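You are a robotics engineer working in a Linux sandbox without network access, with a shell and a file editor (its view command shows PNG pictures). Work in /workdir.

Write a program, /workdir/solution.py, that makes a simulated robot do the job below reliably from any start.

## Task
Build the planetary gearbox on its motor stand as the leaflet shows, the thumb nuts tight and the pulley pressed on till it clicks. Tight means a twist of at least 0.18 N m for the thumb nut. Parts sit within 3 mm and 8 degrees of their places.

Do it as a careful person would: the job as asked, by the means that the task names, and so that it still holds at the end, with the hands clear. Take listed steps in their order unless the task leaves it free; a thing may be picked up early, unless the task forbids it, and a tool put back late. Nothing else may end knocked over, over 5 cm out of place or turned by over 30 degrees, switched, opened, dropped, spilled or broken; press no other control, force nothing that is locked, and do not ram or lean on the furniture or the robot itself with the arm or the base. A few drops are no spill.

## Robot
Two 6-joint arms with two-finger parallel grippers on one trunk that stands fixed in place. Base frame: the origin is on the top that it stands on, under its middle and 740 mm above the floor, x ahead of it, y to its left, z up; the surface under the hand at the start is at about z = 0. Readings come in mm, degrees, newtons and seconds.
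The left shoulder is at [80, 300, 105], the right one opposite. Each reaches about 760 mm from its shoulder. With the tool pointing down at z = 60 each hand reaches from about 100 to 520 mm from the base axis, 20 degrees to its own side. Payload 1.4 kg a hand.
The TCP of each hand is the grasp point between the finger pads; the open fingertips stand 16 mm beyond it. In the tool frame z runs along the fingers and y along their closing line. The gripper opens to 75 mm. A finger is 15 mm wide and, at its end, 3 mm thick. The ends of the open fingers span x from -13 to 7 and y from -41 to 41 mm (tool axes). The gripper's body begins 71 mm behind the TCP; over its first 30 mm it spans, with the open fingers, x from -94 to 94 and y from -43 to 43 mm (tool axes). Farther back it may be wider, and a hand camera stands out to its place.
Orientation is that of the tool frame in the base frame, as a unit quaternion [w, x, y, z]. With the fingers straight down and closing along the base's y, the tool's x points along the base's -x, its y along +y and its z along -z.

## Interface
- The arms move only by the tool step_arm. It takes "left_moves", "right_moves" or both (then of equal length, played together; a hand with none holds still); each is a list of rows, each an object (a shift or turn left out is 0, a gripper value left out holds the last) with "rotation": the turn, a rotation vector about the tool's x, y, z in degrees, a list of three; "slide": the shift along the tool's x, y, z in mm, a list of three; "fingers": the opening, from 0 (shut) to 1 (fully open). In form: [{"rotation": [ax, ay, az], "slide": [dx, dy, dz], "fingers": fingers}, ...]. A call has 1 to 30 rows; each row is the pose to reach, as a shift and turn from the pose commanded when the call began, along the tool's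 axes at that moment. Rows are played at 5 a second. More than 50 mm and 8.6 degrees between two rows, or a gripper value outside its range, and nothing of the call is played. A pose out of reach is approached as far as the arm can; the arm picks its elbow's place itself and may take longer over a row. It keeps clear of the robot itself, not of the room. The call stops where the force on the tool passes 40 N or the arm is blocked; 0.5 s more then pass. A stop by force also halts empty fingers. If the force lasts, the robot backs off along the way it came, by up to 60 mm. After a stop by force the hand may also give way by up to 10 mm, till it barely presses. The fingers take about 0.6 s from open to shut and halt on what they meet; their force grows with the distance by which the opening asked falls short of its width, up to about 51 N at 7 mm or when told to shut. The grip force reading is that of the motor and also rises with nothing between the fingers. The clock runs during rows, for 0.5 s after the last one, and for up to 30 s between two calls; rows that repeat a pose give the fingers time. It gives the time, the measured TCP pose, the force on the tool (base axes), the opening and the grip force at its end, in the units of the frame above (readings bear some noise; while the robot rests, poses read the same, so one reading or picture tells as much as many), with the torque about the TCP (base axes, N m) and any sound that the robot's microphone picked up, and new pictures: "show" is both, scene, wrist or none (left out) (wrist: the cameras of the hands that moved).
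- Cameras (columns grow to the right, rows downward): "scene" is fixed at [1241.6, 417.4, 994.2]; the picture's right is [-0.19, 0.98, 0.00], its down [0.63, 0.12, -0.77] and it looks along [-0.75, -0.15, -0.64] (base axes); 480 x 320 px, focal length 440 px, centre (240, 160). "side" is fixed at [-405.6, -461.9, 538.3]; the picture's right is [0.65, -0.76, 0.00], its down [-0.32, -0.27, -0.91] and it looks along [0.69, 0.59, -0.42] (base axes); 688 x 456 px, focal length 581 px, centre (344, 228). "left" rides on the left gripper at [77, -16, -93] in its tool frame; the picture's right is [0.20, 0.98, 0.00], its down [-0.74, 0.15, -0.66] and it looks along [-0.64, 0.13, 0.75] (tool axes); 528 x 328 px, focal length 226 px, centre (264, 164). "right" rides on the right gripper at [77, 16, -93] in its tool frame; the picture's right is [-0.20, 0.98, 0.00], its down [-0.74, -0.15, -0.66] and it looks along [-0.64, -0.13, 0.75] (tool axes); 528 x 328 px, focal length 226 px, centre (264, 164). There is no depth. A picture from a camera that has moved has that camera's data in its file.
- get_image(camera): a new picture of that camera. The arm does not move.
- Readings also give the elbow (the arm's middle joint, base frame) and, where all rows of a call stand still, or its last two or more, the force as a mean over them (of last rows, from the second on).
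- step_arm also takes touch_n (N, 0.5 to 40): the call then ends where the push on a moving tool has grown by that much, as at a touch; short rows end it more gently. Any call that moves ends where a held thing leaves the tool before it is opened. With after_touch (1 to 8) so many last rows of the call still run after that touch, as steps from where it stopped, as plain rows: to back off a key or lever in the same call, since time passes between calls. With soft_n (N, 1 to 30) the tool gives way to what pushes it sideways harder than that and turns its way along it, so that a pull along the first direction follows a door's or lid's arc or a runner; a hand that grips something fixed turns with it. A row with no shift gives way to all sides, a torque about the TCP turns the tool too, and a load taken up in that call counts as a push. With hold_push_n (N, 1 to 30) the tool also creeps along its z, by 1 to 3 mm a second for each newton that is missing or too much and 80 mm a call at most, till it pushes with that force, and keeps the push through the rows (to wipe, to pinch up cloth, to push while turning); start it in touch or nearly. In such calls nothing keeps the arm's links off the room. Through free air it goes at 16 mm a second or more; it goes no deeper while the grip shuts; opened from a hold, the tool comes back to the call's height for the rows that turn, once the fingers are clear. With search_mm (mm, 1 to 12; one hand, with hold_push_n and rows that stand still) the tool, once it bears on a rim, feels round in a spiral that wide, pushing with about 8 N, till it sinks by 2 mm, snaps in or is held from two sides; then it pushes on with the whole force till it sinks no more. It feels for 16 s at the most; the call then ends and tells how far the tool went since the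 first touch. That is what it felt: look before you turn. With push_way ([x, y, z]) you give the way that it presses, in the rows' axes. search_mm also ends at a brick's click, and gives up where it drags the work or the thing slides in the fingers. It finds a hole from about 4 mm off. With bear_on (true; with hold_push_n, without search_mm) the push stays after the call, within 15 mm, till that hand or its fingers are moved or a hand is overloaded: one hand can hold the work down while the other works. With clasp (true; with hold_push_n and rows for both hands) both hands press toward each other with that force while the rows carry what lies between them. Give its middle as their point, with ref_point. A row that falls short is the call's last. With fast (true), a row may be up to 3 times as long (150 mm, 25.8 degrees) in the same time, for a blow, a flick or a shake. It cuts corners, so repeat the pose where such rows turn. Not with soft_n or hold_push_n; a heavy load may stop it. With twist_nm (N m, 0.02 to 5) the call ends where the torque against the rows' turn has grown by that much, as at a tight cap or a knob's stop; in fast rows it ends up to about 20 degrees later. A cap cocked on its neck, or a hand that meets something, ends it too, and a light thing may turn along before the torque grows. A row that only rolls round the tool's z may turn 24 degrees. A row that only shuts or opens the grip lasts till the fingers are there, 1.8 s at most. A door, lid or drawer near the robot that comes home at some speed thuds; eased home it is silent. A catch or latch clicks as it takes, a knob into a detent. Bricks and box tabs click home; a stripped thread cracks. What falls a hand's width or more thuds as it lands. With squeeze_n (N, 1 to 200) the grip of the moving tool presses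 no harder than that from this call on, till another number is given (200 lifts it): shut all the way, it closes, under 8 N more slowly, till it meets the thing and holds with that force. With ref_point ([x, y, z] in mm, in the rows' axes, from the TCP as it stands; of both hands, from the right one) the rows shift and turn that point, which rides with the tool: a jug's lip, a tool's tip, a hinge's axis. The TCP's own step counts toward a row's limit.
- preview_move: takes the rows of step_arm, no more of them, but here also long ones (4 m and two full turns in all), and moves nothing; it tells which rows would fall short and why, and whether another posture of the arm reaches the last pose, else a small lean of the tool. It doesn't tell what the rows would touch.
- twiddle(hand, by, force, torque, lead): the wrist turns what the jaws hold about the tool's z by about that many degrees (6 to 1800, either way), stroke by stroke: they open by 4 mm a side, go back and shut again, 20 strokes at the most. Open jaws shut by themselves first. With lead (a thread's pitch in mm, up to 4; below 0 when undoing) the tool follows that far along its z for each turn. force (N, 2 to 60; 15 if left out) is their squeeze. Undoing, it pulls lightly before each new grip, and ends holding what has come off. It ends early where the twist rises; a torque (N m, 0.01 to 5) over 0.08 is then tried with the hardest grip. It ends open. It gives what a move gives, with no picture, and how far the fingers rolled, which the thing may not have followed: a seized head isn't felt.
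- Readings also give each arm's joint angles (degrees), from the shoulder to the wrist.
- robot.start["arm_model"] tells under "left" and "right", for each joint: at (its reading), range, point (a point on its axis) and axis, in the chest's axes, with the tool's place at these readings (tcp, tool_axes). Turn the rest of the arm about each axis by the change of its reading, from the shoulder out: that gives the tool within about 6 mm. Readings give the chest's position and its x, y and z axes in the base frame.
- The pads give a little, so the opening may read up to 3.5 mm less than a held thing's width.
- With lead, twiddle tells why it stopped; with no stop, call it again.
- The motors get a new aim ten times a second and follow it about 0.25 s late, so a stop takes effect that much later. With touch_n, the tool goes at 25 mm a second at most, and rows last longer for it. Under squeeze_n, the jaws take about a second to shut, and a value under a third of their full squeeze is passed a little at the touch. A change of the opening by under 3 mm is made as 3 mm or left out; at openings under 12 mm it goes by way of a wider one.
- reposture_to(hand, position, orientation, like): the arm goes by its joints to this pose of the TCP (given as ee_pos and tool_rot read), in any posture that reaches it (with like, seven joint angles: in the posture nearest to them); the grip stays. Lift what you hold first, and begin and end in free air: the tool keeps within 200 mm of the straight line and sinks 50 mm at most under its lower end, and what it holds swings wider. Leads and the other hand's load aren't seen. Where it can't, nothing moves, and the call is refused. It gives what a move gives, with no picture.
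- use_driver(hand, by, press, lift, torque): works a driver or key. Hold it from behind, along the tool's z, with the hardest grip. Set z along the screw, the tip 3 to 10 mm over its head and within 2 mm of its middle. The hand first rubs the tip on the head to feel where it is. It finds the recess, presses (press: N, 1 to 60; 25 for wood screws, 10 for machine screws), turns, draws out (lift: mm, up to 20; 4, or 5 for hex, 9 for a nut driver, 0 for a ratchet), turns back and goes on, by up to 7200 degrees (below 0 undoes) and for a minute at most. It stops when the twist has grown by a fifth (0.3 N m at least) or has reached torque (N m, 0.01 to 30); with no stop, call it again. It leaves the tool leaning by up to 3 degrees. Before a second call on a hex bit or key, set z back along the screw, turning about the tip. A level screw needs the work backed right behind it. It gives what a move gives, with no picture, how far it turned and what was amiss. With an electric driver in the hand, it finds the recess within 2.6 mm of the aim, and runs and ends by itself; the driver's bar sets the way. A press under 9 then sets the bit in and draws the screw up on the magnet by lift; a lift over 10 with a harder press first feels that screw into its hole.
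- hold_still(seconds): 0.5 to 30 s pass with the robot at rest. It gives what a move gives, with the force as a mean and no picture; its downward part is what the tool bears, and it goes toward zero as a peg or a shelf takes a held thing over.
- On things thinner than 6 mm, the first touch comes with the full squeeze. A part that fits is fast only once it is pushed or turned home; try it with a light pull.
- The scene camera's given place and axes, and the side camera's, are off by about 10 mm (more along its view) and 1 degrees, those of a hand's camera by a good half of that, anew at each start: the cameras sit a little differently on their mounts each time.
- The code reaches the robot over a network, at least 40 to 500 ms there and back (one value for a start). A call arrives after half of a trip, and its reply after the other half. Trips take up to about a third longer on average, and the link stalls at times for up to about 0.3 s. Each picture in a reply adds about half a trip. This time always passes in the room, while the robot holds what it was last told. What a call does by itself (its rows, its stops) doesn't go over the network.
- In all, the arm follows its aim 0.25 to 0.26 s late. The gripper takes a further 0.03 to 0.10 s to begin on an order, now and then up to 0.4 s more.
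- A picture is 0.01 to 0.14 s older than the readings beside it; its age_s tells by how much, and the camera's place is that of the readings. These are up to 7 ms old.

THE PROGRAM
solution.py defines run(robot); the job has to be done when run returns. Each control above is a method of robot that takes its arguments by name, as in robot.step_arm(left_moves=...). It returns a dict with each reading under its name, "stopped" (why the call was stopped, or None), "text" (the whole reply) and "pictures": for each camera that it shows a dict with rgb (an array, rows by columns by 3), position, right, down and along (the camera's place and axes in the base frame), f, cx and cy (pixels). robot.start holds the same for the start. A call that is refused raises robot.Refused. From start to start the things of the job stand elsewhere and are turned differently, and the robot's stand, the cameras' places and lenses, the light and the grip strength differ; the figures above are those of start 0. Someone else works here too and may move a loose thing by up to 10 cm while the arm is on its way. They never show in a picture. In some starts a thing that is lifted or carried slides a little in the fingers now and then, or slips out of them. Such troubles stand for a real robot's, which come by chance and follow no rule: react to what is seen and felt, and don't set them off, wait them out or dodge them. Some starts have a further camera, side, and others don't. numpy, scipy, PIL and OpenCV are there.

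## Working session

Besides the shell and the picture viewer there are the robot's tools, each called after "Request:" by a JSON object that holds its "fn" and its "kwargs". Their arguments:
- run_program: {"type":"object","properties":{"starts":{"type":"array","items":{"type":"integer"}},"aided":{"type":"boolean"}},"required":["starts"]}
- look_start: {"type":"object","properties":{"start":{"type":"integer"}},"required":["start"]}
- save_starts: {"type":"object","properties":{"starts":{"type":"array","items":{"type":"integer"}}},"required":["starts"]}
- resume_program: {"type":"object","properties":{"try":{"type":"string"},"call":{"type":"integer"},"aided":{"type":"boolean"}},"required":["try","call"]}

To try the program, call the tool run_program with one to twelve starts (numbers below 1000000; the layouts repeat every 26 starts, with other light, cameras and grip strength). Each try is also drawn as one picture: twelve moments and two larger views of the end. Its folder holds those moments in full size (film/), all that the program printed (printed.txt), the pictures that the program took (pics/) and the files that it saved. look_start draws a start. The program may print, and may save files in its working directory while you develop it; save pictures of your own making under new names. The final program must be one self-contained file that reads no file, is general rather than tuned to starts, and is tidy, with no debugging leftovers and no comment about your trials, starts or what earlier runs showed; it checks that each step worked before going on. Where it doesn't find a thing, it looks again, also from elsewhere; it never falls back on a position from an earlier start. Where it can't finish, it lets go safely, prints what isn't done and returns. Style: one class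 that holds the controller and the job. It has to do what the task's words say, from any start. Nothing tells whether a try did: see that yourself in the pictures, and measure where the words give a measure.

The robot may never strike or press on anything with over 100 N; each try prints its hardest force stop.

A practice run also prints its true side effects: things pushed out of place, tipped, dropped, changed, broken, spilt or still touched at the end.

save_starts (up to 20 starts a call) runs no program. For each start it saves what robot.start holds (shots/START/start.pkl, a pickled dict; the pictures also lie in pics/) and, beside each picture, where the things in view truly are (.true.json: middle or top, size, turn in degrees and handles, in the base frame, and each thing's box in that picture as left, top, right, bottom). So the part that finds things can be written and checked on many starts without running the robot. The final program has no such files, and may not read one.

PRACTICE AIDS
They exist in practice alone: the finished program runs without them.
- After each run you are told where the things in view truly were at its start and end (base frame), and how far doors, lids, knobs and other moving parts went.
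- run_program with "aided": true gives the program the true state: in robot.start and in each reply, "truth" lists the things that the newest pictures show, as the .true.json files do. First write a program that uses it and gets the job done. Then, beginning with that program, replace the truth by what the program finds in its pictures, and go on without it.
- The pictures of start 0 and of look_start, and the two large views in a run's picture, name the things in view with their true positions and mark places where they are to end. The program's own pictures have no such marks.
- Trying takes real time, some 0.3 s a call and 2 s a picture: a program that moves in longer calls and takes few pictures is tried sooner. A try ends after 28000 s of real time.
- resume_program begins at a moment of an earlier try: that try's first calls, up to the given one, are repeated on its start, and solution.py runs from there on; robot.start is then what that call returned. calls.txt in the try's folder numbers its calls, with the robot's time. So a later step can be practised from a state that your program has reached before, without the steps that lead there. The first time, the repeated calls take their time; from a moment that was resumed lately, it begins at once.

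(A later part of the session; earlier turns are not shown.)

View /workdir/runs/045_start115/film.png

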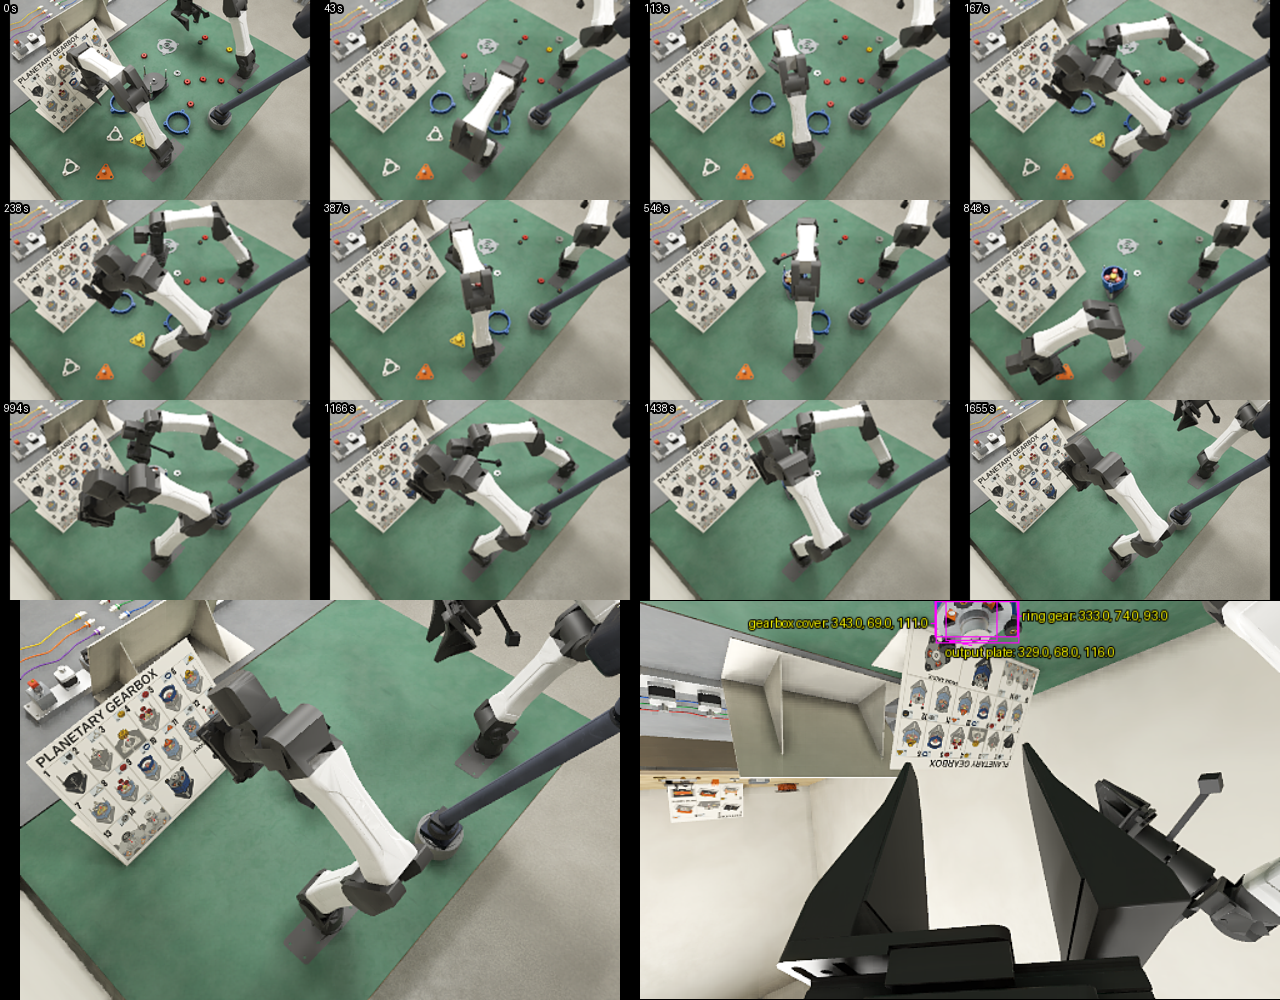

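Request:
{"fn": "run_program", "kwargs": {"starts": [116,117,118,119,120,121,122,123,124,125,126,127]}}

```text
start 116: the program ran to its end; ended at 1889 s after 816 calls; force stops 0; side effects: none; picture: runs/046_start116/film.png
truly, at the start (base frame, mm): gearbox motor stand middle [323.0, 227.0, 61.0], turned 172.0 degrees; planet carrier middle [370.0, 748.0, 12.0], turned -161.0 degrees; sun gear middle [528.0, 56.0, 7.0], turned 91.0 degrees; planet gear middle [380.0, -67.0, 7.0], turned 76.0 degrees; planet gear middle [170.0, -183.0, 7.0], turned -50.0 degrees; planet gear middle [515.0, -149.0, 7.0], turned 168.0 degrees; ring gear middle [432.0, 438.0, 12.0], turned 89.0 degrees; geared carrier plate middle [137.0, 580.0, 12.0], turned -113.0 degrees; planet carrier middle [437.0, 608.0, 12.0], turned 119.0 degrees; planet gear middle [538.0, 124.0, 7.0], turned 70.0 degrees; planet gear middle [303.0, 96.0, 7.0], turned -21.0 degrees; planet gear middle [230.0, 56.0, 7.0], turned 3.0 degrees; ring gear middle [237.0, 422.0, 12.0], turned -172.0 degrees; output plate middle [289.0, 576.0, 18.0], turned 105.0 degrees; gearbox cover middle [416.0, 58.0, 7.0], turned -72.0 degrees; ball bearing middle [200.0, -40.0, 5.0], turned -66.0 degrees
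truly, at the end (base frame, mm): gearbox motor stand middle [316.0, 229.0, 61.0], turned 174.0 degrees; planet carrier middle [309.0, 236.0, 91.0], turned 54.0 degrees; sun gear middle [306.0, 231.0, 68.0], turned 113.0 degrees; planet gear middle [276.0, 233.0, 68.0], turned 25.0 degrees; planet gear middle [317.0, 203.0, 91.0], turned -34.0 degrees; planet gear middle [323.0, 255.0, 91.0], turned -66.0 degrees; ring gear middle [302.0, 225.0, 93.0], turned 54.0 degrees; geared carrier plate middle [298.0, 231.0, 87.0], turned 173.0 degrees; planet carrier middle [310.0, 236.0, 68.0], turned 53.0 degrees; planet gear middle [275.0, 234.0, 91.0], turned -155.0 degrees; planet gear middle [323.0, 254.0, 68.0], turned 144.0 degrees; planet gear middle [317.0, 202.0, 68.0], turned -35.0 degrees; ring gear middle [312.0, 230.0, 68.0], turned 174.0 degrees; output plate middle [309.0, 236.0, 116.0], turned 54.0 degrees; gearbox cover middle [303.0, 237.0, 111.0], turned -66.0 degrees; ball bearing middle [305.0, 230.0, 114.0], turned -62.0 degrees
Step 8 (carrier): the left arm was held up: stopped in row 8 (left hand): the held thing left the tool; the commanded pose is now the measured one.
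Step 11 (planet): the planet is not where it was seen.
Step 19 (pulley): the left arm was held up: out of reach.
Step 19 (pulley): the left arm was held up: out of reach.
The gearbox is built.

start 117: the program ran to its end; ended at 1793 s after 799 calls; force stops 0; side effects: none; picture: runs/046_start117/film.png
truly, at the start (base frame, mm): gearbox motor stand middle [314.0, 146.0, 61.0], turned -66.0 degrees; planet carrier middle [567.0, 312.0, 12.0], turned -118.0 degrees; sun gear middle [229.0, -87.0, 7.0], turned 152.0 degrees; planet gear middle [216.0, 235.0, 7.0], turned 87.0 degrees; planet gear middle [129.0, -19.0, 7.0], turned -37.0 degrees; planet gear middle [192.0, 7.0, 7.0], turned 32.0 degrees; ring gear middle [509.0, 196.0, 12.0], turned -130.0 degrees; geared carrier plate middle [436.0, 487.0, 12.0], turned -63.0 degrees; planet carrier middle [684.0, 365.0, 12.0], turned 94.0 degrees; planet gear middle [114.0, -150.0, 7.0], turned -174.0 degrees; planet gear middle [49.0, 110.0, 7.0], turned -129.0 degrees; planet gear middle [-52.0, -179.0, 7.0], turned -91.0 degrees; ring gear middle [278.0, 364.0, 12.0], turned -162.0 degrees; output plate middle [599.0, 445.0, 18.0], turned 24.0 degrees; gearbox cover middle [378.0, -93.0, 7.0], turned 45.0 degrees; ball bearing middle [171.0, -326.0, 5.0], turned 30.0 degrees
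truly, at the end (base frame, mm): gearbox motor stand middle [314.0, 145.0, 61.0], turned -66.0 degrees; planet carrier middle [311.0, 136.0, 68.0], turned 174.0 degrees; sun gear middle [318.0, 136.0, 68.0], turned 175.0 degrees; planet gear middle [330.0, 108.0, 68.0], turned 142.0 degrees; planet gear middle [129.0, -19.0, 7.0], turned -37.0 degrees; planet gear middle [336.0, 159.0, 68.0], turned -7.0 degrees; ring gear middle [509.0, 196.0, 12.0], turned -130.0 degrees; geared carrier plate middle [311.0, 136.0, 87.0], turned 174.0 degrees; planet carrier middle [483.0, 306.0, 29.0], turned 83.0 degrees; planet gear middle [114.0, -150.0, 7.0], turned -174.0 degrees; planet gear middle [288.0, 139.0, 68.0], turned 52.0 degrees; planet gear middle [-52.0, -179.0, 7.0], turned -91.0 degrees; ring gear middle [325.0, 135.0, 68.0], turned 173.0 degrees; output plate middle [599.0, 445.0, 18.0], turned 24.0 degrees; gearbox cover middle [378.0, -93.0, 7.0], turned 45.0 degrees; ball bearing middle [171.0, -326.0, 5.0], turned 30.0 degrees
Step 8 (carrier): the left arm was held up: stopped in row 6 (left hand): the held thing left the tool; the commanded pose is now the measured one.
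Giving up: no carrier was found.
Not done: carrier, planet, planet, planet, ring, output plate, cover, nut, nut, nut, bearing, pulley.

start 118: the program ran to its end; ended at 1642 s after 830 calls; force stops 0; side effects: none; picture: runs/046_start118/film.png
truly, at the start (base frame, mm): gearbox motor stand middle [395.0, 227.0, 61.0], turned 166.0 degrees; planet carrier middle [382.0, 539.0, 12.0], turned 97.0 degrees; sun gear middle [644.0, 35.0, 7.0], turned 141.0 degrees; planet gear middle [375.0, -245.0, 7.0], turned 90.0 degrees; planet gear middle [83.0, -83.0, 7.0], turned -68.0 degrees; planet gear middle [216.0, 171.0, 7.0], turned 134.0 degrees; ring gear middle [430.0, 401.0, 12.0], turned -87.0 degrees; geared carrier plate middle [216.0, 255.0, 12.0], turned -112.0 degrees; planet carrier middle [481.0, 534.0, 12.0], turned -25.0 degrees; planet gear middle [116.0, 142.0, 7.0], turned 156.0 degrees; planet gear middle [267.0, -36.0, 7.0], turned 104.0 degrees; planet gear middle [574.0, -23.0, 7.0], turned -12.0 degrees; ring gear middle [283.0, 391.0, 12.0], turned -90.0 degrees; output plate middle [141.0, 428.0, 18.0], turned 125.0 degrees; gearbox cover middle [343.0, 65.0, 7.0], turned -85.0 degrees; ball bearing middle [163.0, -43.0, 5.0], turned 82.0 degrees
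truly, at the end (base frame, mm): gearbox motor stand middle [392.0, 228.0, 61.0], turned 166.0 degrees; planet carrier middle [387.0, 236.0, 68.0], turned 45.0 degrees; sun gear middle [382.0, 231.0, 68.0], turned 101.0 degrees; planet gear middle [402.0, 252.0, 91.0], turned 108.0 degrees; planet gear middle [389.0, 202.0, 91.0], turned -132.0 degrees; planet gear middle [389.0, 202.0, 68.0], turned 108.0 degrees; ring gear middle [379.0, 237.0, 93.0], turned -74.0 degrees; geared carrier plate middle [383.0, 224.0, 87.0], turned -76.0 degrees; planet carrier middle [383.0, 223.0, 91.0], turned -75.0 degrees; planet gear middle [403.0, 252.0, 68.0], turned -41.0 degrees; planet gear middle [352.0, 239.0, 68.0], turned 80.0 degrees; planet gear middle [352.0, 238.0, 91.0], turned 18.0 degrees; ring gear middle [380.0, 237.0, 68.0], turned -74.0 degrees; output plate middle [382.0, 223.0, 116.0], turned -76.0 degrees; gearbox cover middle [379.0, 237.0, 111.0], turned -74.0 degrees; ball bearing middle [380.0, 231.0, 114.0], turned 136.0 degrees
Step 1 (carrier): the carrier is not where it was seen.
The gearbox is built.

start 119: the program ran to its end; ended at 1790 s after 834 calls; force stops 0; side effects: none; picture: runs/046_start119/film.png
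truly, at the start (base frame, mm): gearbox motor stand middle [356.0, 224.0, 61.0], turned -76.0 degrees; planet carrier middle [288.0, 541.0, 12.0], turned -74.0 degrees; sun gear middle [407.0, -189.0, 7.0], turned -77.0 degrees; planet gear middle [214.0, 321.0, 7.0], turned 12.0 degrees; planet gear middle [324.0, 10.0, 7.0], turned -46.0 degrees; planet gear middle [88.0, -58.0, 7.0], turned -36.0 degrees; ring gear middle [449.0, 385.0, 12.0], turned -90.0 degrees; geared carrier plate middle [223.0, 177.0, 12.0], turned 174.0 degrees; planet carrier middle [384.0, 680.0, 12.0], turned -152.0 degrees; planet gear middle [251.0, -239.0, 7.0], turned -81.0 degrees; planet gear middle [491.0, 233.0, 7.0], turned -78.0 degrees; planet gear middle [322.0, -239.0, 7.0], turned -123.0 degrees; ring gear middle [109.0, 507.0, 12.0], turned 111.0 degrees; output plate middle [494.0, 577.0, 18.0], turned 82.0 degrees; gearbox cover middle [480.0, 18.0, 7.0], turned -155.0 degrees; ball bearing middle [54.0, 77.0, 5.0], turned 32.0 degrees
truly, at the end (base frame, mm): gearbox motor stand middle [354.0, 228.0, 61.0], turned -79.0 degrees; planet carrier middle [349.0, 219.0, 68.0], turned 162.0 degrees; sun gear middle [356.0, 217.0, 68.0], turned 104.0 degrees; planet gear middle [362.0, 187.0, 68.0], turned -109.0 degrees; planet gear middle [379.0, 237.0, 68.0], turned 70.0 degrees; planet gear middle [327.0, 226.0, 68.0], turned 39.0 degrees; ring gear middle [362.0, 215.0, 93.0], turned 161.0 degrees; planet carrier middle [349.0, 219.0, 91.0], turned 162.0 degrees; planet gear middle [327.0, 226.0, 91.0], turned -47.0 degrees; planet gear middle [362.0, 187.0, 91.0], turned 131.0 degrees; planet gear middle [378.0, 237.0, 91.0], turned -48.0 degrees; ring gear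 middle [351.0, 213.0, 68.0], turned 41.0 degrees; output plate middle [361.0, 222.0, 116.0], turned 42.0 degrees; gearbox cover middle [355.0, 223.0, 111.0], turned -79.0 degrees; ball bearing middle [356.0, 217.0, 114.0], turned 149.0 degrees; thumb nut middle [312.0, 179.0, 117.0], turned 81.0 degrees
The gearbox is built.

start 120: the program ran to its end; ended at 1927 s after 957 calls; force stops 0; side effects: none; picture: runs/046_start120/film.png
truly, at the start (base frame, mm): gearbox motor stand middle [431.0, 133.0, 61.0], turned 160.0 degrees; planet carrier middle [454.0, 421.0, 12.0], turned 120.0 degrees; sun gear middle [324.0, -253.0, 7.0], turned 168.0 degrees; planet gear middle [347.0, -130.0, 7.0], turned -102.0 degrees; planet gear middle [516.0, -277.0, 7.0], turned 42.0 degrees; planet gear middle [123.0, -203.0, 7.0], turned -24.0 degrees; ring gear middle [431.0, 291.0, 12.0], turned -90.0 degrees; geared carrier plate middle [239.0, 422.0, 12.0], turned -60.0 degrees; planet carrier middle [354.0, 493.0, 12.0], turned -86.0 degrees; planet gear middle [505.0, -37.0, 7.0], turned 7.0 degrees; planet gear middle [250.0, -101.0, 7.0], turned 90.0 degrees; planet gear middle [261.0, 6.0, 7.0], turned 103.0 degrees; ring gear middle [206.0, 221.0, 12.0], turned 173.0 degrees; output plate middle [124.0, 410.0, 18.0], turned -82.0 degrees; gearbox cover middle [554.0, -154.0, 7.0], turned -178.0 degrees; ball bearing middle [348.0, 0.0, 5.0], turned 132.0 degrees
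truly, at the end (base frame, mm): gearbox motor stand middle [426.0, 139.0, 61.0], turned 140.0 degrees; planet carrier middle [424.0, 149.0, 91.0], turned 20.0 degrees; sun gear middle [418.0, 146.0, 68.0], turned -42.0 degrees; planet gear middle [395.0, 166.0, 68.0], turned -99.0 degrees; planet gear middle [394.0, 166.0, 91.0], turned 138.0 degrees; planet gear middle [445.0, 156.0, 91.0], turned 49.0 degrees; ring gear middle [419.0, 153.0, 93.0], turned -100.0 degrees; geared carrier plate middle [424.0, 149.0, 87.0], turned 19.0 degrees; planet carrier middle [412.0, 151.0, 68.0], turned 140.0 degrees; planet gear middle [411.0, 117.0, 91.0], turned -39.0 degrees; planet gear middle [446.0, 156.0, 68.0], turned -159.0 degrees; planet gear middle [412.0, 117.0, 68.0], turned 50.0 degrees; ring gear middle [422.0, 142.0, 68.0], turned 140.0 degrees; output plate middle [410.0, 151.0, 116.0], turned 140.0 degrees; gearbox cover middle [418.0, 153.0, 111.0], turned -100.0 degrees; ball bearing middle [416.0, 147.0, 114.0], turned 112.0 degrees
Step 17 (nut): the nut is not where it was seen.
Step 18 (bearing): the bearing does not sit in its place.
Step 18 (bearing): the bearing does not sit in its place.
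Step 19 (pulley): the pulley is not where it was seen.
The gearbox is built.

start 121: the program ran to its end; ended at 1426 s after 568 calls; force stops 0; side effects: none; picture: runs/046_start121/film.png
truly, at the start (base frame, mm): gearbox motor stand middle [217.0, 284.0, 61.0], turned -1.0 degrees; planet carrier middle [207.0, 690.0, 12.0], turned -112.0 degrees; sun gear middle [189.0, 10.0, 7.0], turned -168.0 degrees; planet gear middle [86.0, -18.0, 7.0], turned -36.0 degrees; planet gear middle [270.0, 49.0, 7.0], turned -38.0 degrees; planet gear middle [149.0, -224.0, 7.0], turned 20.0 degrees; ring gear middle [416.0, 438.0, 12.0], turned 173.0 degrees; geared carrier plate middle [71.0, 573.0, 12.0], turned 76.0 degrees; planet carrier middle [330.0, 604.0, 12.0], turned 124.0 degrees; planet gear middle [346.0, 223.0, 7.0], turned -19.0 degrees; planet gear middle [218.0, 174.0, 7.0], turned 24.0 degrees; planet gear middle [156.0, 76.0, 7.0], turned 98.0 degrees; ring gear middle [209.0, 446.0, 12.0], turned -115.0 degrees; output plate middle [102.0, 708.0, 18.0], turned -147.0 degrees; gearbox cover middle [405.0, 68.0, 7.0], turned -87.0 degrees; ball bearing middle [466.0, 223.0, 5.0], turned 79.0 degrees
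truly, at the end (base frame, mm): gearbox motor stand middle [205.0, 297.0, 61.0], turned -15.0 degrees; planet carrier middle [210.0, 289.0, 91.0], turned -136.0 degrees; sun gear middle [216.0, 294.0, 68.0], turned -77.0 degrees; planet gear middle [194.0, 273.0, 91.0], turned -136.0 degrees; planet gear middle [244.0, 286.0, 91.0], turned -46.0 degrees; planet gear middle [208.0, 323.0, 91.0], turned 105.0 degrees; ring gear middle [220.0, 299.0, 93.0], turned -136.0 degrees; geared carrier plate middle [223.0, 292.0, 87.0], turned -15.0 degrees; planet carrier middle [214.0, 302.0, 68.0], turned 105.0 degrees; planet gear middle [245.0, 286.0, 68.0], turned -105.0 degrees; planet gear middle [208.0, 323.0, 68.0], turned 136.0 degrees; planet gear middle [195.0, 274.0, 68.0], turned 104.0 degrees; ring gear middle [217.0, 288.0, 68.0], turned 105.0 degrees; output plate middle [213.0, 301.0, 116.0], turned 104.0 degrees; gearbox cover middle [210.0, 295.0, 112.0], turned -15.0 degrees; ball bearing middle [466.0, 223.0, 5.0], turned 79.0 degrees
Step 16 (nut): no hand has room to turn the nut.
Step 16 (nut): no hand has room to turn the nut.
Step 16 (nut): no hand has room to turn the nut.
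Step 16 (nut): no hand has room to turn the nut.
Step 16 (nut): no hand has room to turn the nut.
Step 16 (nut): no hand has room to turn the nut.
Step 16 (nut): no hand has room to turn the nut.
Step 16 (nut): no hand has room to turn the nut.
Step 16 (nut): no hand has room to turn the nut.
Step 16 (nut): no hand has room to turn the nut.
Not done: nut, nut, bearing, pulley.

start 122: the program ran to its end; ended at 1660 s after 821 calls; force stops 1, the hardest at 72 N; side effects: none; picture: runs/046_start122/film.png
truly, at the start (base frame, mm): gearbox motor stand middle [392.0, 111.0, 61.0], turned -89.0 degrees; planet carrier middle [327.0, 350.0, 12.0], turned -86.0 degrees; sun gear middle [488.0, -241.0, 7.0], turned 165.0 degrees; planet gear middle [238.0, 112.0, 7.0], turned -41.0 degrees; planet gear middle [163.0, 83.0, 7.0], turned 142.0 degrees; planet gear middle [612.0, -201.0, 7.0], turned 66.0 degrees; ring gear middle [455.0, 279.0, 12.0], turned -2.0 degrees; geared carrier plate middle [241.0, 452.0, 12.0], turned 48.0 degrees; planet carrier middle [463.0, 413.0, 12.0], turned 135.0 degrees; planet gear middle [325.0, -261.0, 7.0], turned 77.0 degrees; planet gear middle [551.0, -158.0, 7.0], turned -27.0 degrees; planet gear middle [471.0, -369.0, 7.0], turned -87.0 degrees; ring gear middle [216.0, 230.0, 12.0], turned 178.0 degrees; output plate middle [403.0, 555.0, 18.0], turned -159.0 degrees; gearbox cover middle [504.0, -47.0, 7.0], turned 17.0 degrees; ball bearing middle [326.0, -70.0, 5.0], turned 155.0 degrees
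truly, at the end (base frame, mm): gearbox motor stand middle [395.0, 115.0, 61.0], turned -94.0 degrees; planet carrier middle [393.0, 97.0, 68.0], turned -95.0 degrees; sun gear middle [394.0, 104.0, 68.0], turned -157.0 degrees; planet gear middle [421.0, 117.0, 68.0], turned -35.0 degrees; planet gear middle [369.0, 121.0, 68.0], turned 149.0 degrees; planet gear middle [369.0, 121.0, 91.0], turned 59.0 degrees; ring gear middle [395.0, 110.0, 93.0], turned -93.0 degrees; geared carrier plate middle [401.0, 107.0, 87.0], turned 24.0 degrees; planet carrier middle [400.0, 107.0, 91.0], turned 25.0 degrees; planet gear middle [391.0, 74.0, 68.0], turned 147.0 degrees; planet gear middle [421.0, 116.0, 91.0], turned 87.0 degrees; planet gear middle [392.0, 73.0, 91.0], turned -90.0 degrees; ring gear middle [400.0, 101.0, 68.0], turned 146.0 degrees; output plate middle [393.0, 96.0, 116.0], turned -95.0 degrees; gearbox cover middle [389.0, 101.0, 111.0], turned 26.0 degrees; ball bearing middle [394.0, 103.0, 114.0], turned 179.0 degrees
The gearbox is built.

start 123: the program ran to its end; ended at 1740 s after 869 calls; force stops 0; side effects: none; picture: runs/046_start123/film.png
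truly, at the start (base frame, mm): gearbox motor stand middle [437.0, 212.0, 61.0], turned -72.0 degrees; planet carrier middle [444.0, 516.0, 12.0], turned 165.0 degrees; sun gear middle [242.0, -207.0, 7.0], turned -137.0 degrees; planet gear middle [278.0, 154.0, 7.0], turned 86.0 degrees; planet gear middle [301.0, 60.0, 7.0], turned -8.0 degrees; planet gear middle [235.0, -52.0, 7.0], turned 27.0 degrees; ring gear middle [426.0, 382.0, 12.0], turned -167.0 degrees; geared carrier plate middle [196.0, 223.0, 12.0], turned 136.0 degrees; planet carrier middle [447.0, 686.0, 12.0], turned 80.0 degrees; planet gear middle [188.0, 51.0, 7.0], turned -83.0 degrees; planet gear middle [452.0, -176.0, 7.0], turned 113.0 degrees; planet gear middle [185.0, 131.0, 7.0], turned -13.0 degrees; ring gear middle [190.0, 462.0, 12.0], turned -73.0 degrees; output plate middle [213.0, 636.0, 18.0], turned 19.0 degrees; gearbox cover middle [484.0, 49.0, 7.0], turned -98.0 degrees; ball bearing middle [326.0, -207.0, 5.0], turned 36.0 degrees
truly, at the end (base frame, mm): gearbox motor stand middle [432.0, 212.0, 61.0], turned -80.0 degrees; planet carrier middle [439.0, 206.0, 68.0], turned 40.0 degrees; sun gear middle [434.0, 201.0, 68.0], turned -80.0 degrees; planet gear middle [438.0, 172.0, 68.0], turned 39.0 degrees; planet gear middle [439.0, 172.0, 91.0], turned -78.0 degrees; planet gear middle [456.0, 221.0, 91.0], turned 161.0 degrees; ring gear middle [440.0, 199.0, 68.0], turned 160.0 degrees; geared carrier plate middle [435.0, 194.0, 87.0], turned -80.0 degrees; planet carrier middle [439.0, 206.0, 91.0], turned 41.0 degrees; planet gear middle [456.0, 221.0, 68.0], turned 39.0 degrees; planet gear middle [405.0, 211.0, 91.0], turned 161.0 degrees; planet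 gear middle [405.0, 212.0, 68.0], turned 9.0 degrees; ring gear middle [440.0, 199.0, 93.0], turned 161.0 degrees; output plate middle [435.0, 194.0, 116.0], turned -79.0 degrees; gearbox cover middle [432.0, 208.0, 111.0], turned -80.0 degrees; ball bearing middle [434.0, 201.0, 114.0], turned 82.0 degrees
The gearbox is built.

start 124: the program ran to its end; ended at 1810 s after 805 calls; force stops 0; side effects: none; picture: runs/046_start124/film.png
truly, at the start (base frame, mm): gearbox motor stand middle [350.0, 116.0, 61.0], turned -69.0 degrees; planet carrier middle [325.0, 581.0, 12.0], turned 44.0 degrees; sun gear middle [406.0, -220.0, 7.0], turned -22.0 degrees; planet gear middle [230.0, 71.0, 7.0], turned 88.0 degrees; planet gear middle [298.0, -278.0, 7.0], turned 5.0 degrees; planet gear middle [259.0, -120.0, 7.0], turned 77.0 degrees; ring gear middle [455.0, 360.0, 12.0], turned -11.0 degrees; geared carrier plate middle [300.0, 440.0, 12.0], turned -101.0 degrees; planet carrier middle [454.0, 506.0, 12.0], turned -27.0 degrees; planet gear middle [191.0, -58.0, 7.0], turned 72.0 degrees; planet gear middle [168.0, 88.0, 7.0], turned -35.0 degrees; planet gear middle [458.0, -296.0, 7.0], turned 84.0 degrees; ring gear middle [280.0, 286.0, 12.0], turned -94.0 degrees; output plate middle [132.0, 491.0, 18.0], turned -52.0 degrees; gearbox cover middle [527.0, -82.0, 7.0], turned 113.0 degrees; ball bearing middle [155.0, 12.0, 5.0], turned 94.0 degrees
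truly, at the end (base frame, mm): gearbox motor stand middle [348.0, 116.0, 61.0], turned -74.0 degrees; planet carrier middle [353.0, 98.0, 68.0], turned -73.0 degrees; sun gear middle [351.0, 106.0, 68.0], turned -12.0 degrees; planet gear middle [371.0, 127.0, 68.0], turned -165.0 degrees; planet gear middle [371.0, 127.0, 91.0], turned 135.0 degrees; planet gear middle [359.0, 77.0, 91.0], turned 17.0 degrees; ring gear middle [346.0, 101.0, 93.0], turned 46.0 degrees; geared carrier plate middle [353.0, 98.0, 87.0], turned -73.0 degrees; planet carrier middle [352.0, 99.0, 91.0], turned -73.0 degrees; planet gear middle [322.0, 112.0, 68.0], turned 44.0 degrees; planet gear middle [359.0, 77.0, 68.0], turned -104.0 degrees; planet gear middle [321.0, 112.0, 91.0], turned 107.0 degrees; ring gear middle [349.0, 112.0, 68.0], turned -74.0 degrees; output plate middle [352.0, 99.0, 116.0], turned -73.0 degrees; gearbox cover middle [357.0, 105.0, 111.0], turned 166.0 degrees; ball bearing middle [350.0, 106.0, 114.0], turned 137.0 degrees
Step 16 (nut): the nut is not where it was seen.
Step 17 (nut): the nut is not seen between the fingers.
The gearbox is built.

start 125: the program ran to its end; ended at 1727 s after 843 calls; force stops 0; side effects: none; picture: runs/046_start125/film.png
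truly, at the start (base frame, mm): gearbox motor stand middle [371.0, 80.0, 61.0], turned -81.0 degrees; planet carrier middle [96.0, 125.0, 12.0], turned 125.0 degrees; sun gear middle [238.0, -252.0, 7.0], turned 128.0 degrees; planet gear middle [209.0, 137.0, 7.0], turned 104.0 degrees; planet gear middle [266.0, -441.0, 7.0], turned -140.0 degrees; planet gear middle [274.0, -110.0, 7.0], turned -73.0 degrees; ring gear middle [433.0, 234.0, 12.0], turned -2.0 degrees; geared carrier plate middle [117.0, 462.0, 12.0], turned -103.0 degrees; planet carrier middle [403.0, 410.0, 12.0], turned -36.0 degrees; planet gear middle [491.0, 56.0, 7.0], turned -50.0 degrees; planet gear middle [348.0, -61.0, 7.0], turned 37.0 degrees; planet gear middle [277.0, -31.0, 7.0], turned 74.0 degrees; ring gear middle [283.0, 241.0, 12.0], turned -90.0 degrees; output plate middle [272.0, 409.0, 18.0], turned -54.0 degrees; gearbox cover middle [597.0, -75.0, 7.0], turned 153.0 degrees; ball bearing middle [599.0, -214.0, 5.0], turned 127.0 degrees
truly, at the end (base frame, mm): gearbox motor stand middle [371.0, 80.0, 61.0], turned -81.0 degrees; planet carrier middle [378.0, 73.0, 91.0], turned 37.0 degrees; sun gear middle [372.0, 70.0, 68.0], turned -146.0 degrees; planet gear middle [345.0, 81.0, 68.0], turned 40.0 degrees; planet gear middle [344.0, 80.0, 91.0], turned -112.0 degrees; planet gear middle [396.0, 87.0, 68.0], turned -82.0 degrees; ring gear middle [372.0, 76.0, 93.0], turned -82.0 degrees; geared carrier plate middle [373.0, 62.0, 87.0], turned -83.0 degrees; planet carrier middle [365.0, 72.0, 68.0], turned 157.0 degrees; planet gear middle [396.0, 87.0, 91.0], turned 38.0 degrees; planet gear middle [376.0, 39.0, 91.0], turned 101.0 degrees; planet gear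 middle [376.0, 39.0, 68.0], turned 42.0 degrees; ring gear middle [372.0, 76.0, 68.0], turned -81.0 degrees; output plate middle [373.0, 61.0, 116.0], turned -83.0 degrees; gearbox cover middle [378.0, 67.0, 111.0], turned 159.0 degrees; ball bearing middle [372.0, 69.0, 114.0], turned 160.0 degrees
Step 19 (pulley): a short straight move is out of reach.
Step 19 (pulley): the pulley cannot be seated as it is held.
The gearbox is built.

start 126: the program ran to its end; ended at 1693 s after 798 calls; force stops 0; side effects: none; picture: runs/046_start126/film.png
truly, at the start (base frame, mm): gearbox motor stand middle [322.0, 208.0, 61.0], turned 93.0 degrees; planet carrier middle [190.0, 333.0, 12.0], turned 164.0 degrees; sun gear middle [291.0, -166.0, 7.0], turned -144.0 degrees; planet gear middle [101.0, -159.0, 7.0], turned 136.0 degrees; planet gear middle [199.0, 187.0, 7.0], turned -97.0 degrees; planet gear middle [522.0, -191.0, 7.0], turned 177.0 degrees; ring gear middle [442.0, 380.0, 12.0], turned 88.0 degrees; geared carrier plate middle [475.0, 553.0, 12.0], turned -54.0 degrees; planet carrier middle [293.0, 619.0, 12.0], turned 117.0 degrees; planet gear middle [492.0, 148.0, 7.0], turned -106.0 degrees; planet gear middle [253.0, -333.0, 7.0], turned -161.0 degrees; planet gear middle [461.0, -293.0, 7.0], turned -149.0 degrees; ring gear middle [159.0, 479.0, 12.0], turned 172.0 degrees; output plate middle [165.0, 621.0, 18.0], turned 59.0 degrees; gearbox cover middle [408.0, -40.0, 7.0], turned 84.0 degrees; ball bearing middle [165.0, 101.0, 5.0], turned 2.0 degrees
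truly, at the end (base frame, mm): gearbox motor stand middle [321.0, 209.0, 61.0], turned 92.0 degrees; planet carrier middle [321.0, 226.0, 68.0], turned 93.0 degrees; sun gear middle [321.0, 219.0, 68.0], turned -23.0 degrees; planet gear middle [347.0, 205.0, 91.0], turned -149.0 degrees; planet gear middle [347.0, 205.0, 68.0], turned -61.0 degrees; planet gear middle [295.0, 203.0, 91.0], turned -120.0 degrees; ring gear middle [315.0, 222.0, 93.0], turned -29.0 degrees; geared carrier plate middle [314.0, 215.0, 87.0], turned -147.0 degrees; planet carrier middle [320.0, 226.0, 91.0], turned 92.0 degrees; planet gear middle [295.0, 203.0, 68.0], turned -60.0 degrees; planet gear middle [320.0, 248.0, 68.0], turned -33.0 degrees; planet gear middle [320.0, 249.0, 91.0], turned 61.0 degrees; ring gear middle [321.0, 212.0, 68.0], turned 91.0 degrees; output plate middle [327.0, 215.0, 116.0], turned -28.0 degrees; gearbox cover middle [321.0, 213.0, 111.0], turned 92.0 degrees; ball bearing middle [320.0, 219.0, 114.0], turned 24.0 degrees
Step 3 (planet): the fingers did not get down round the planet.
Step 4 (planet): the planet is not where it was seen.
The gearbox is built.

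start 127: the program ran to its end; ended at 1852 s after 893 calls; force stops 0; side effects: none; picture: runs/046_start127/film.png
truly, at the start (base frame, mm): gearbox motor stand middle [362.0, 30.0, 61.0], turned -28.0 degrees; planet carrier middle [671.0, 55.0, 12.0], turned -79.0 degrees; sun gear middle [-32.0, -100.0, 7.0], turned -176.0 degrees; planet gear middle [314.0, -119.0, 7.0], turned -166.0 degrees; planet gear middle [297.0, -182.0, 7.0], turned -171.0 degrees; planet gear middle [211.0, 103.0, 7.0], turned 89.0 degrees; ring gear middle [528.0, -73.0, 12.0], turned -180.0 degrees; geared carrier plate middle [639.0, 273.0, 12.0], turned 169.0 degrees; planet carrier middle [756.0, -46.0, 12.0], turned 96.0 degrees; planet gear middle [149.0, 187.0, 7.0], turned 67.0 degrees; planet gear middle [184.0, 17.0, 7.0], turned 175.0 degrees; planet gear middle [251.0, 221.0, 7.0], turned -21.0 degrees; ring gear middle [541.0, 67.0, 12.0], turned -180.0 degrees; output plate middle [384.0, 195.0, 18.0], turned 151.0 degrees; gearbox cover middle [192.0, -83.0, 7.0], turned -178.0 degrees; ball bearing middle [-97.0, -8.0, 5.0], turned -51.0 degrees
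truly, at the end (base frame, mm): gearbox motor stand middle [363.0, 28.0, 61.0], turned -34.0 degrees; planet carrier middle [377.0, 19.0, 68.0], turned -34.0 degrees; sun gear middle [371.0, 23.0, 68.0], turned -94.0 degrees; planet gear middle [396.0, 6.0, 91.0], turned -36.0 degrees; planet gear middle [396.0, 6.0, 68.0], turned -5.0 degrees; planet gear middle [374.0, 53.0, 68.0], turned 24.0 degrees; ring gear middle [377.0, 26.0, 68.0], turned -154.0 degrees; geared carrier plate middle [372.0, 31.0, 87.0], turned 86.0 degrees; planet carrier middle [372.0, 30.0, 91.0], turned 85.0 degrees; planet gear middle [374.0, 53.0, 91.0], turned -6.0 degrees; planet gear middle [344.0, 10.0, 91.0], turned 147.0 degrees; planet gear middle [344.0, 10.0, 68.0], turned -94.0 degrees; ring gear middle [377.0, 25.0, 93.0], turned -154.0 degrees; output plate middle [371.0, 30.0, 116.0], turned 85.0 degrees; gearbox cover middle [370.0, 16.0, 111.0], turned 86.0 degrees; ball bearing middle [370.0, 23.0, 114.0], turned -33.0 degrees
Step 1 (carrier): the left arm was held up: out of reach.
Step 1 (carrier): the left arm was held up: out of reach.
Step 4 (planet): the planet is not where it was seen.
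Step 8 (carrier): the right arm was held up: out of reach.
Step 8 (carrier): the carrier was out of reach.
Step 18 (bearing): the bearing does not sit in its place.
The gearbox is built.
```

```bash
cd /workdir && ls runs/046_start117 runs/046_start121; ls runs/046_start117/pics | wc -l; wc -l src/*; ls dev; grep -n "held thing left" runs/046_start117/calls.txt runs/046_start116/calls.txt; grep -n -i "force" runs/046_start122/calls.txt | head
```

```text
runs/046_start117:
calls.txt
film
film.png
pics
printed.txt
solution.py

runs/046_start121:
calls.txt
film
film.png
pics
printed.txt
solution.py
642
    94 src/a_head.py
   216 src/b_shapes.py
   145 src/c_hand.py
   180 src/d_vision.py
   153 src/e_filter.py
   291 src/f_see.py
   282 src/g_move.py
    71 src/h_find.py
   415 src/i_hand.py
   130 src/j_nut.py
   112 src/k_run.py
     3 src/z_tail.py
  2092 total
__pycache__
base.py
body.py
bodyfit.py
chartpic.py
devjob.py
dims.json
draw.pkl
ed.py
errfit.py
errs.py
final.py
finger.npy
fitdims.py
fitfinger.py
gamma.py
gamma2.py
geo.pkl
geo2.pkl
geo3.pkl
hand.py
initgeo.py
kin.pkl
lib.py
make.sh
mock.py
models.py
nuts.py
pack.py
phase.py
regrip.py
replay.py
ringstat.py
sheet.py
showfit.py
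stiff.py
sweeps.py
tail_040.py
tail_full.py
tail_near.py
tail_plain.py
tail_probe.py
tail_rake.py
tail_ring.py
tail_seek.py
tail_sq.py
vis.py
```

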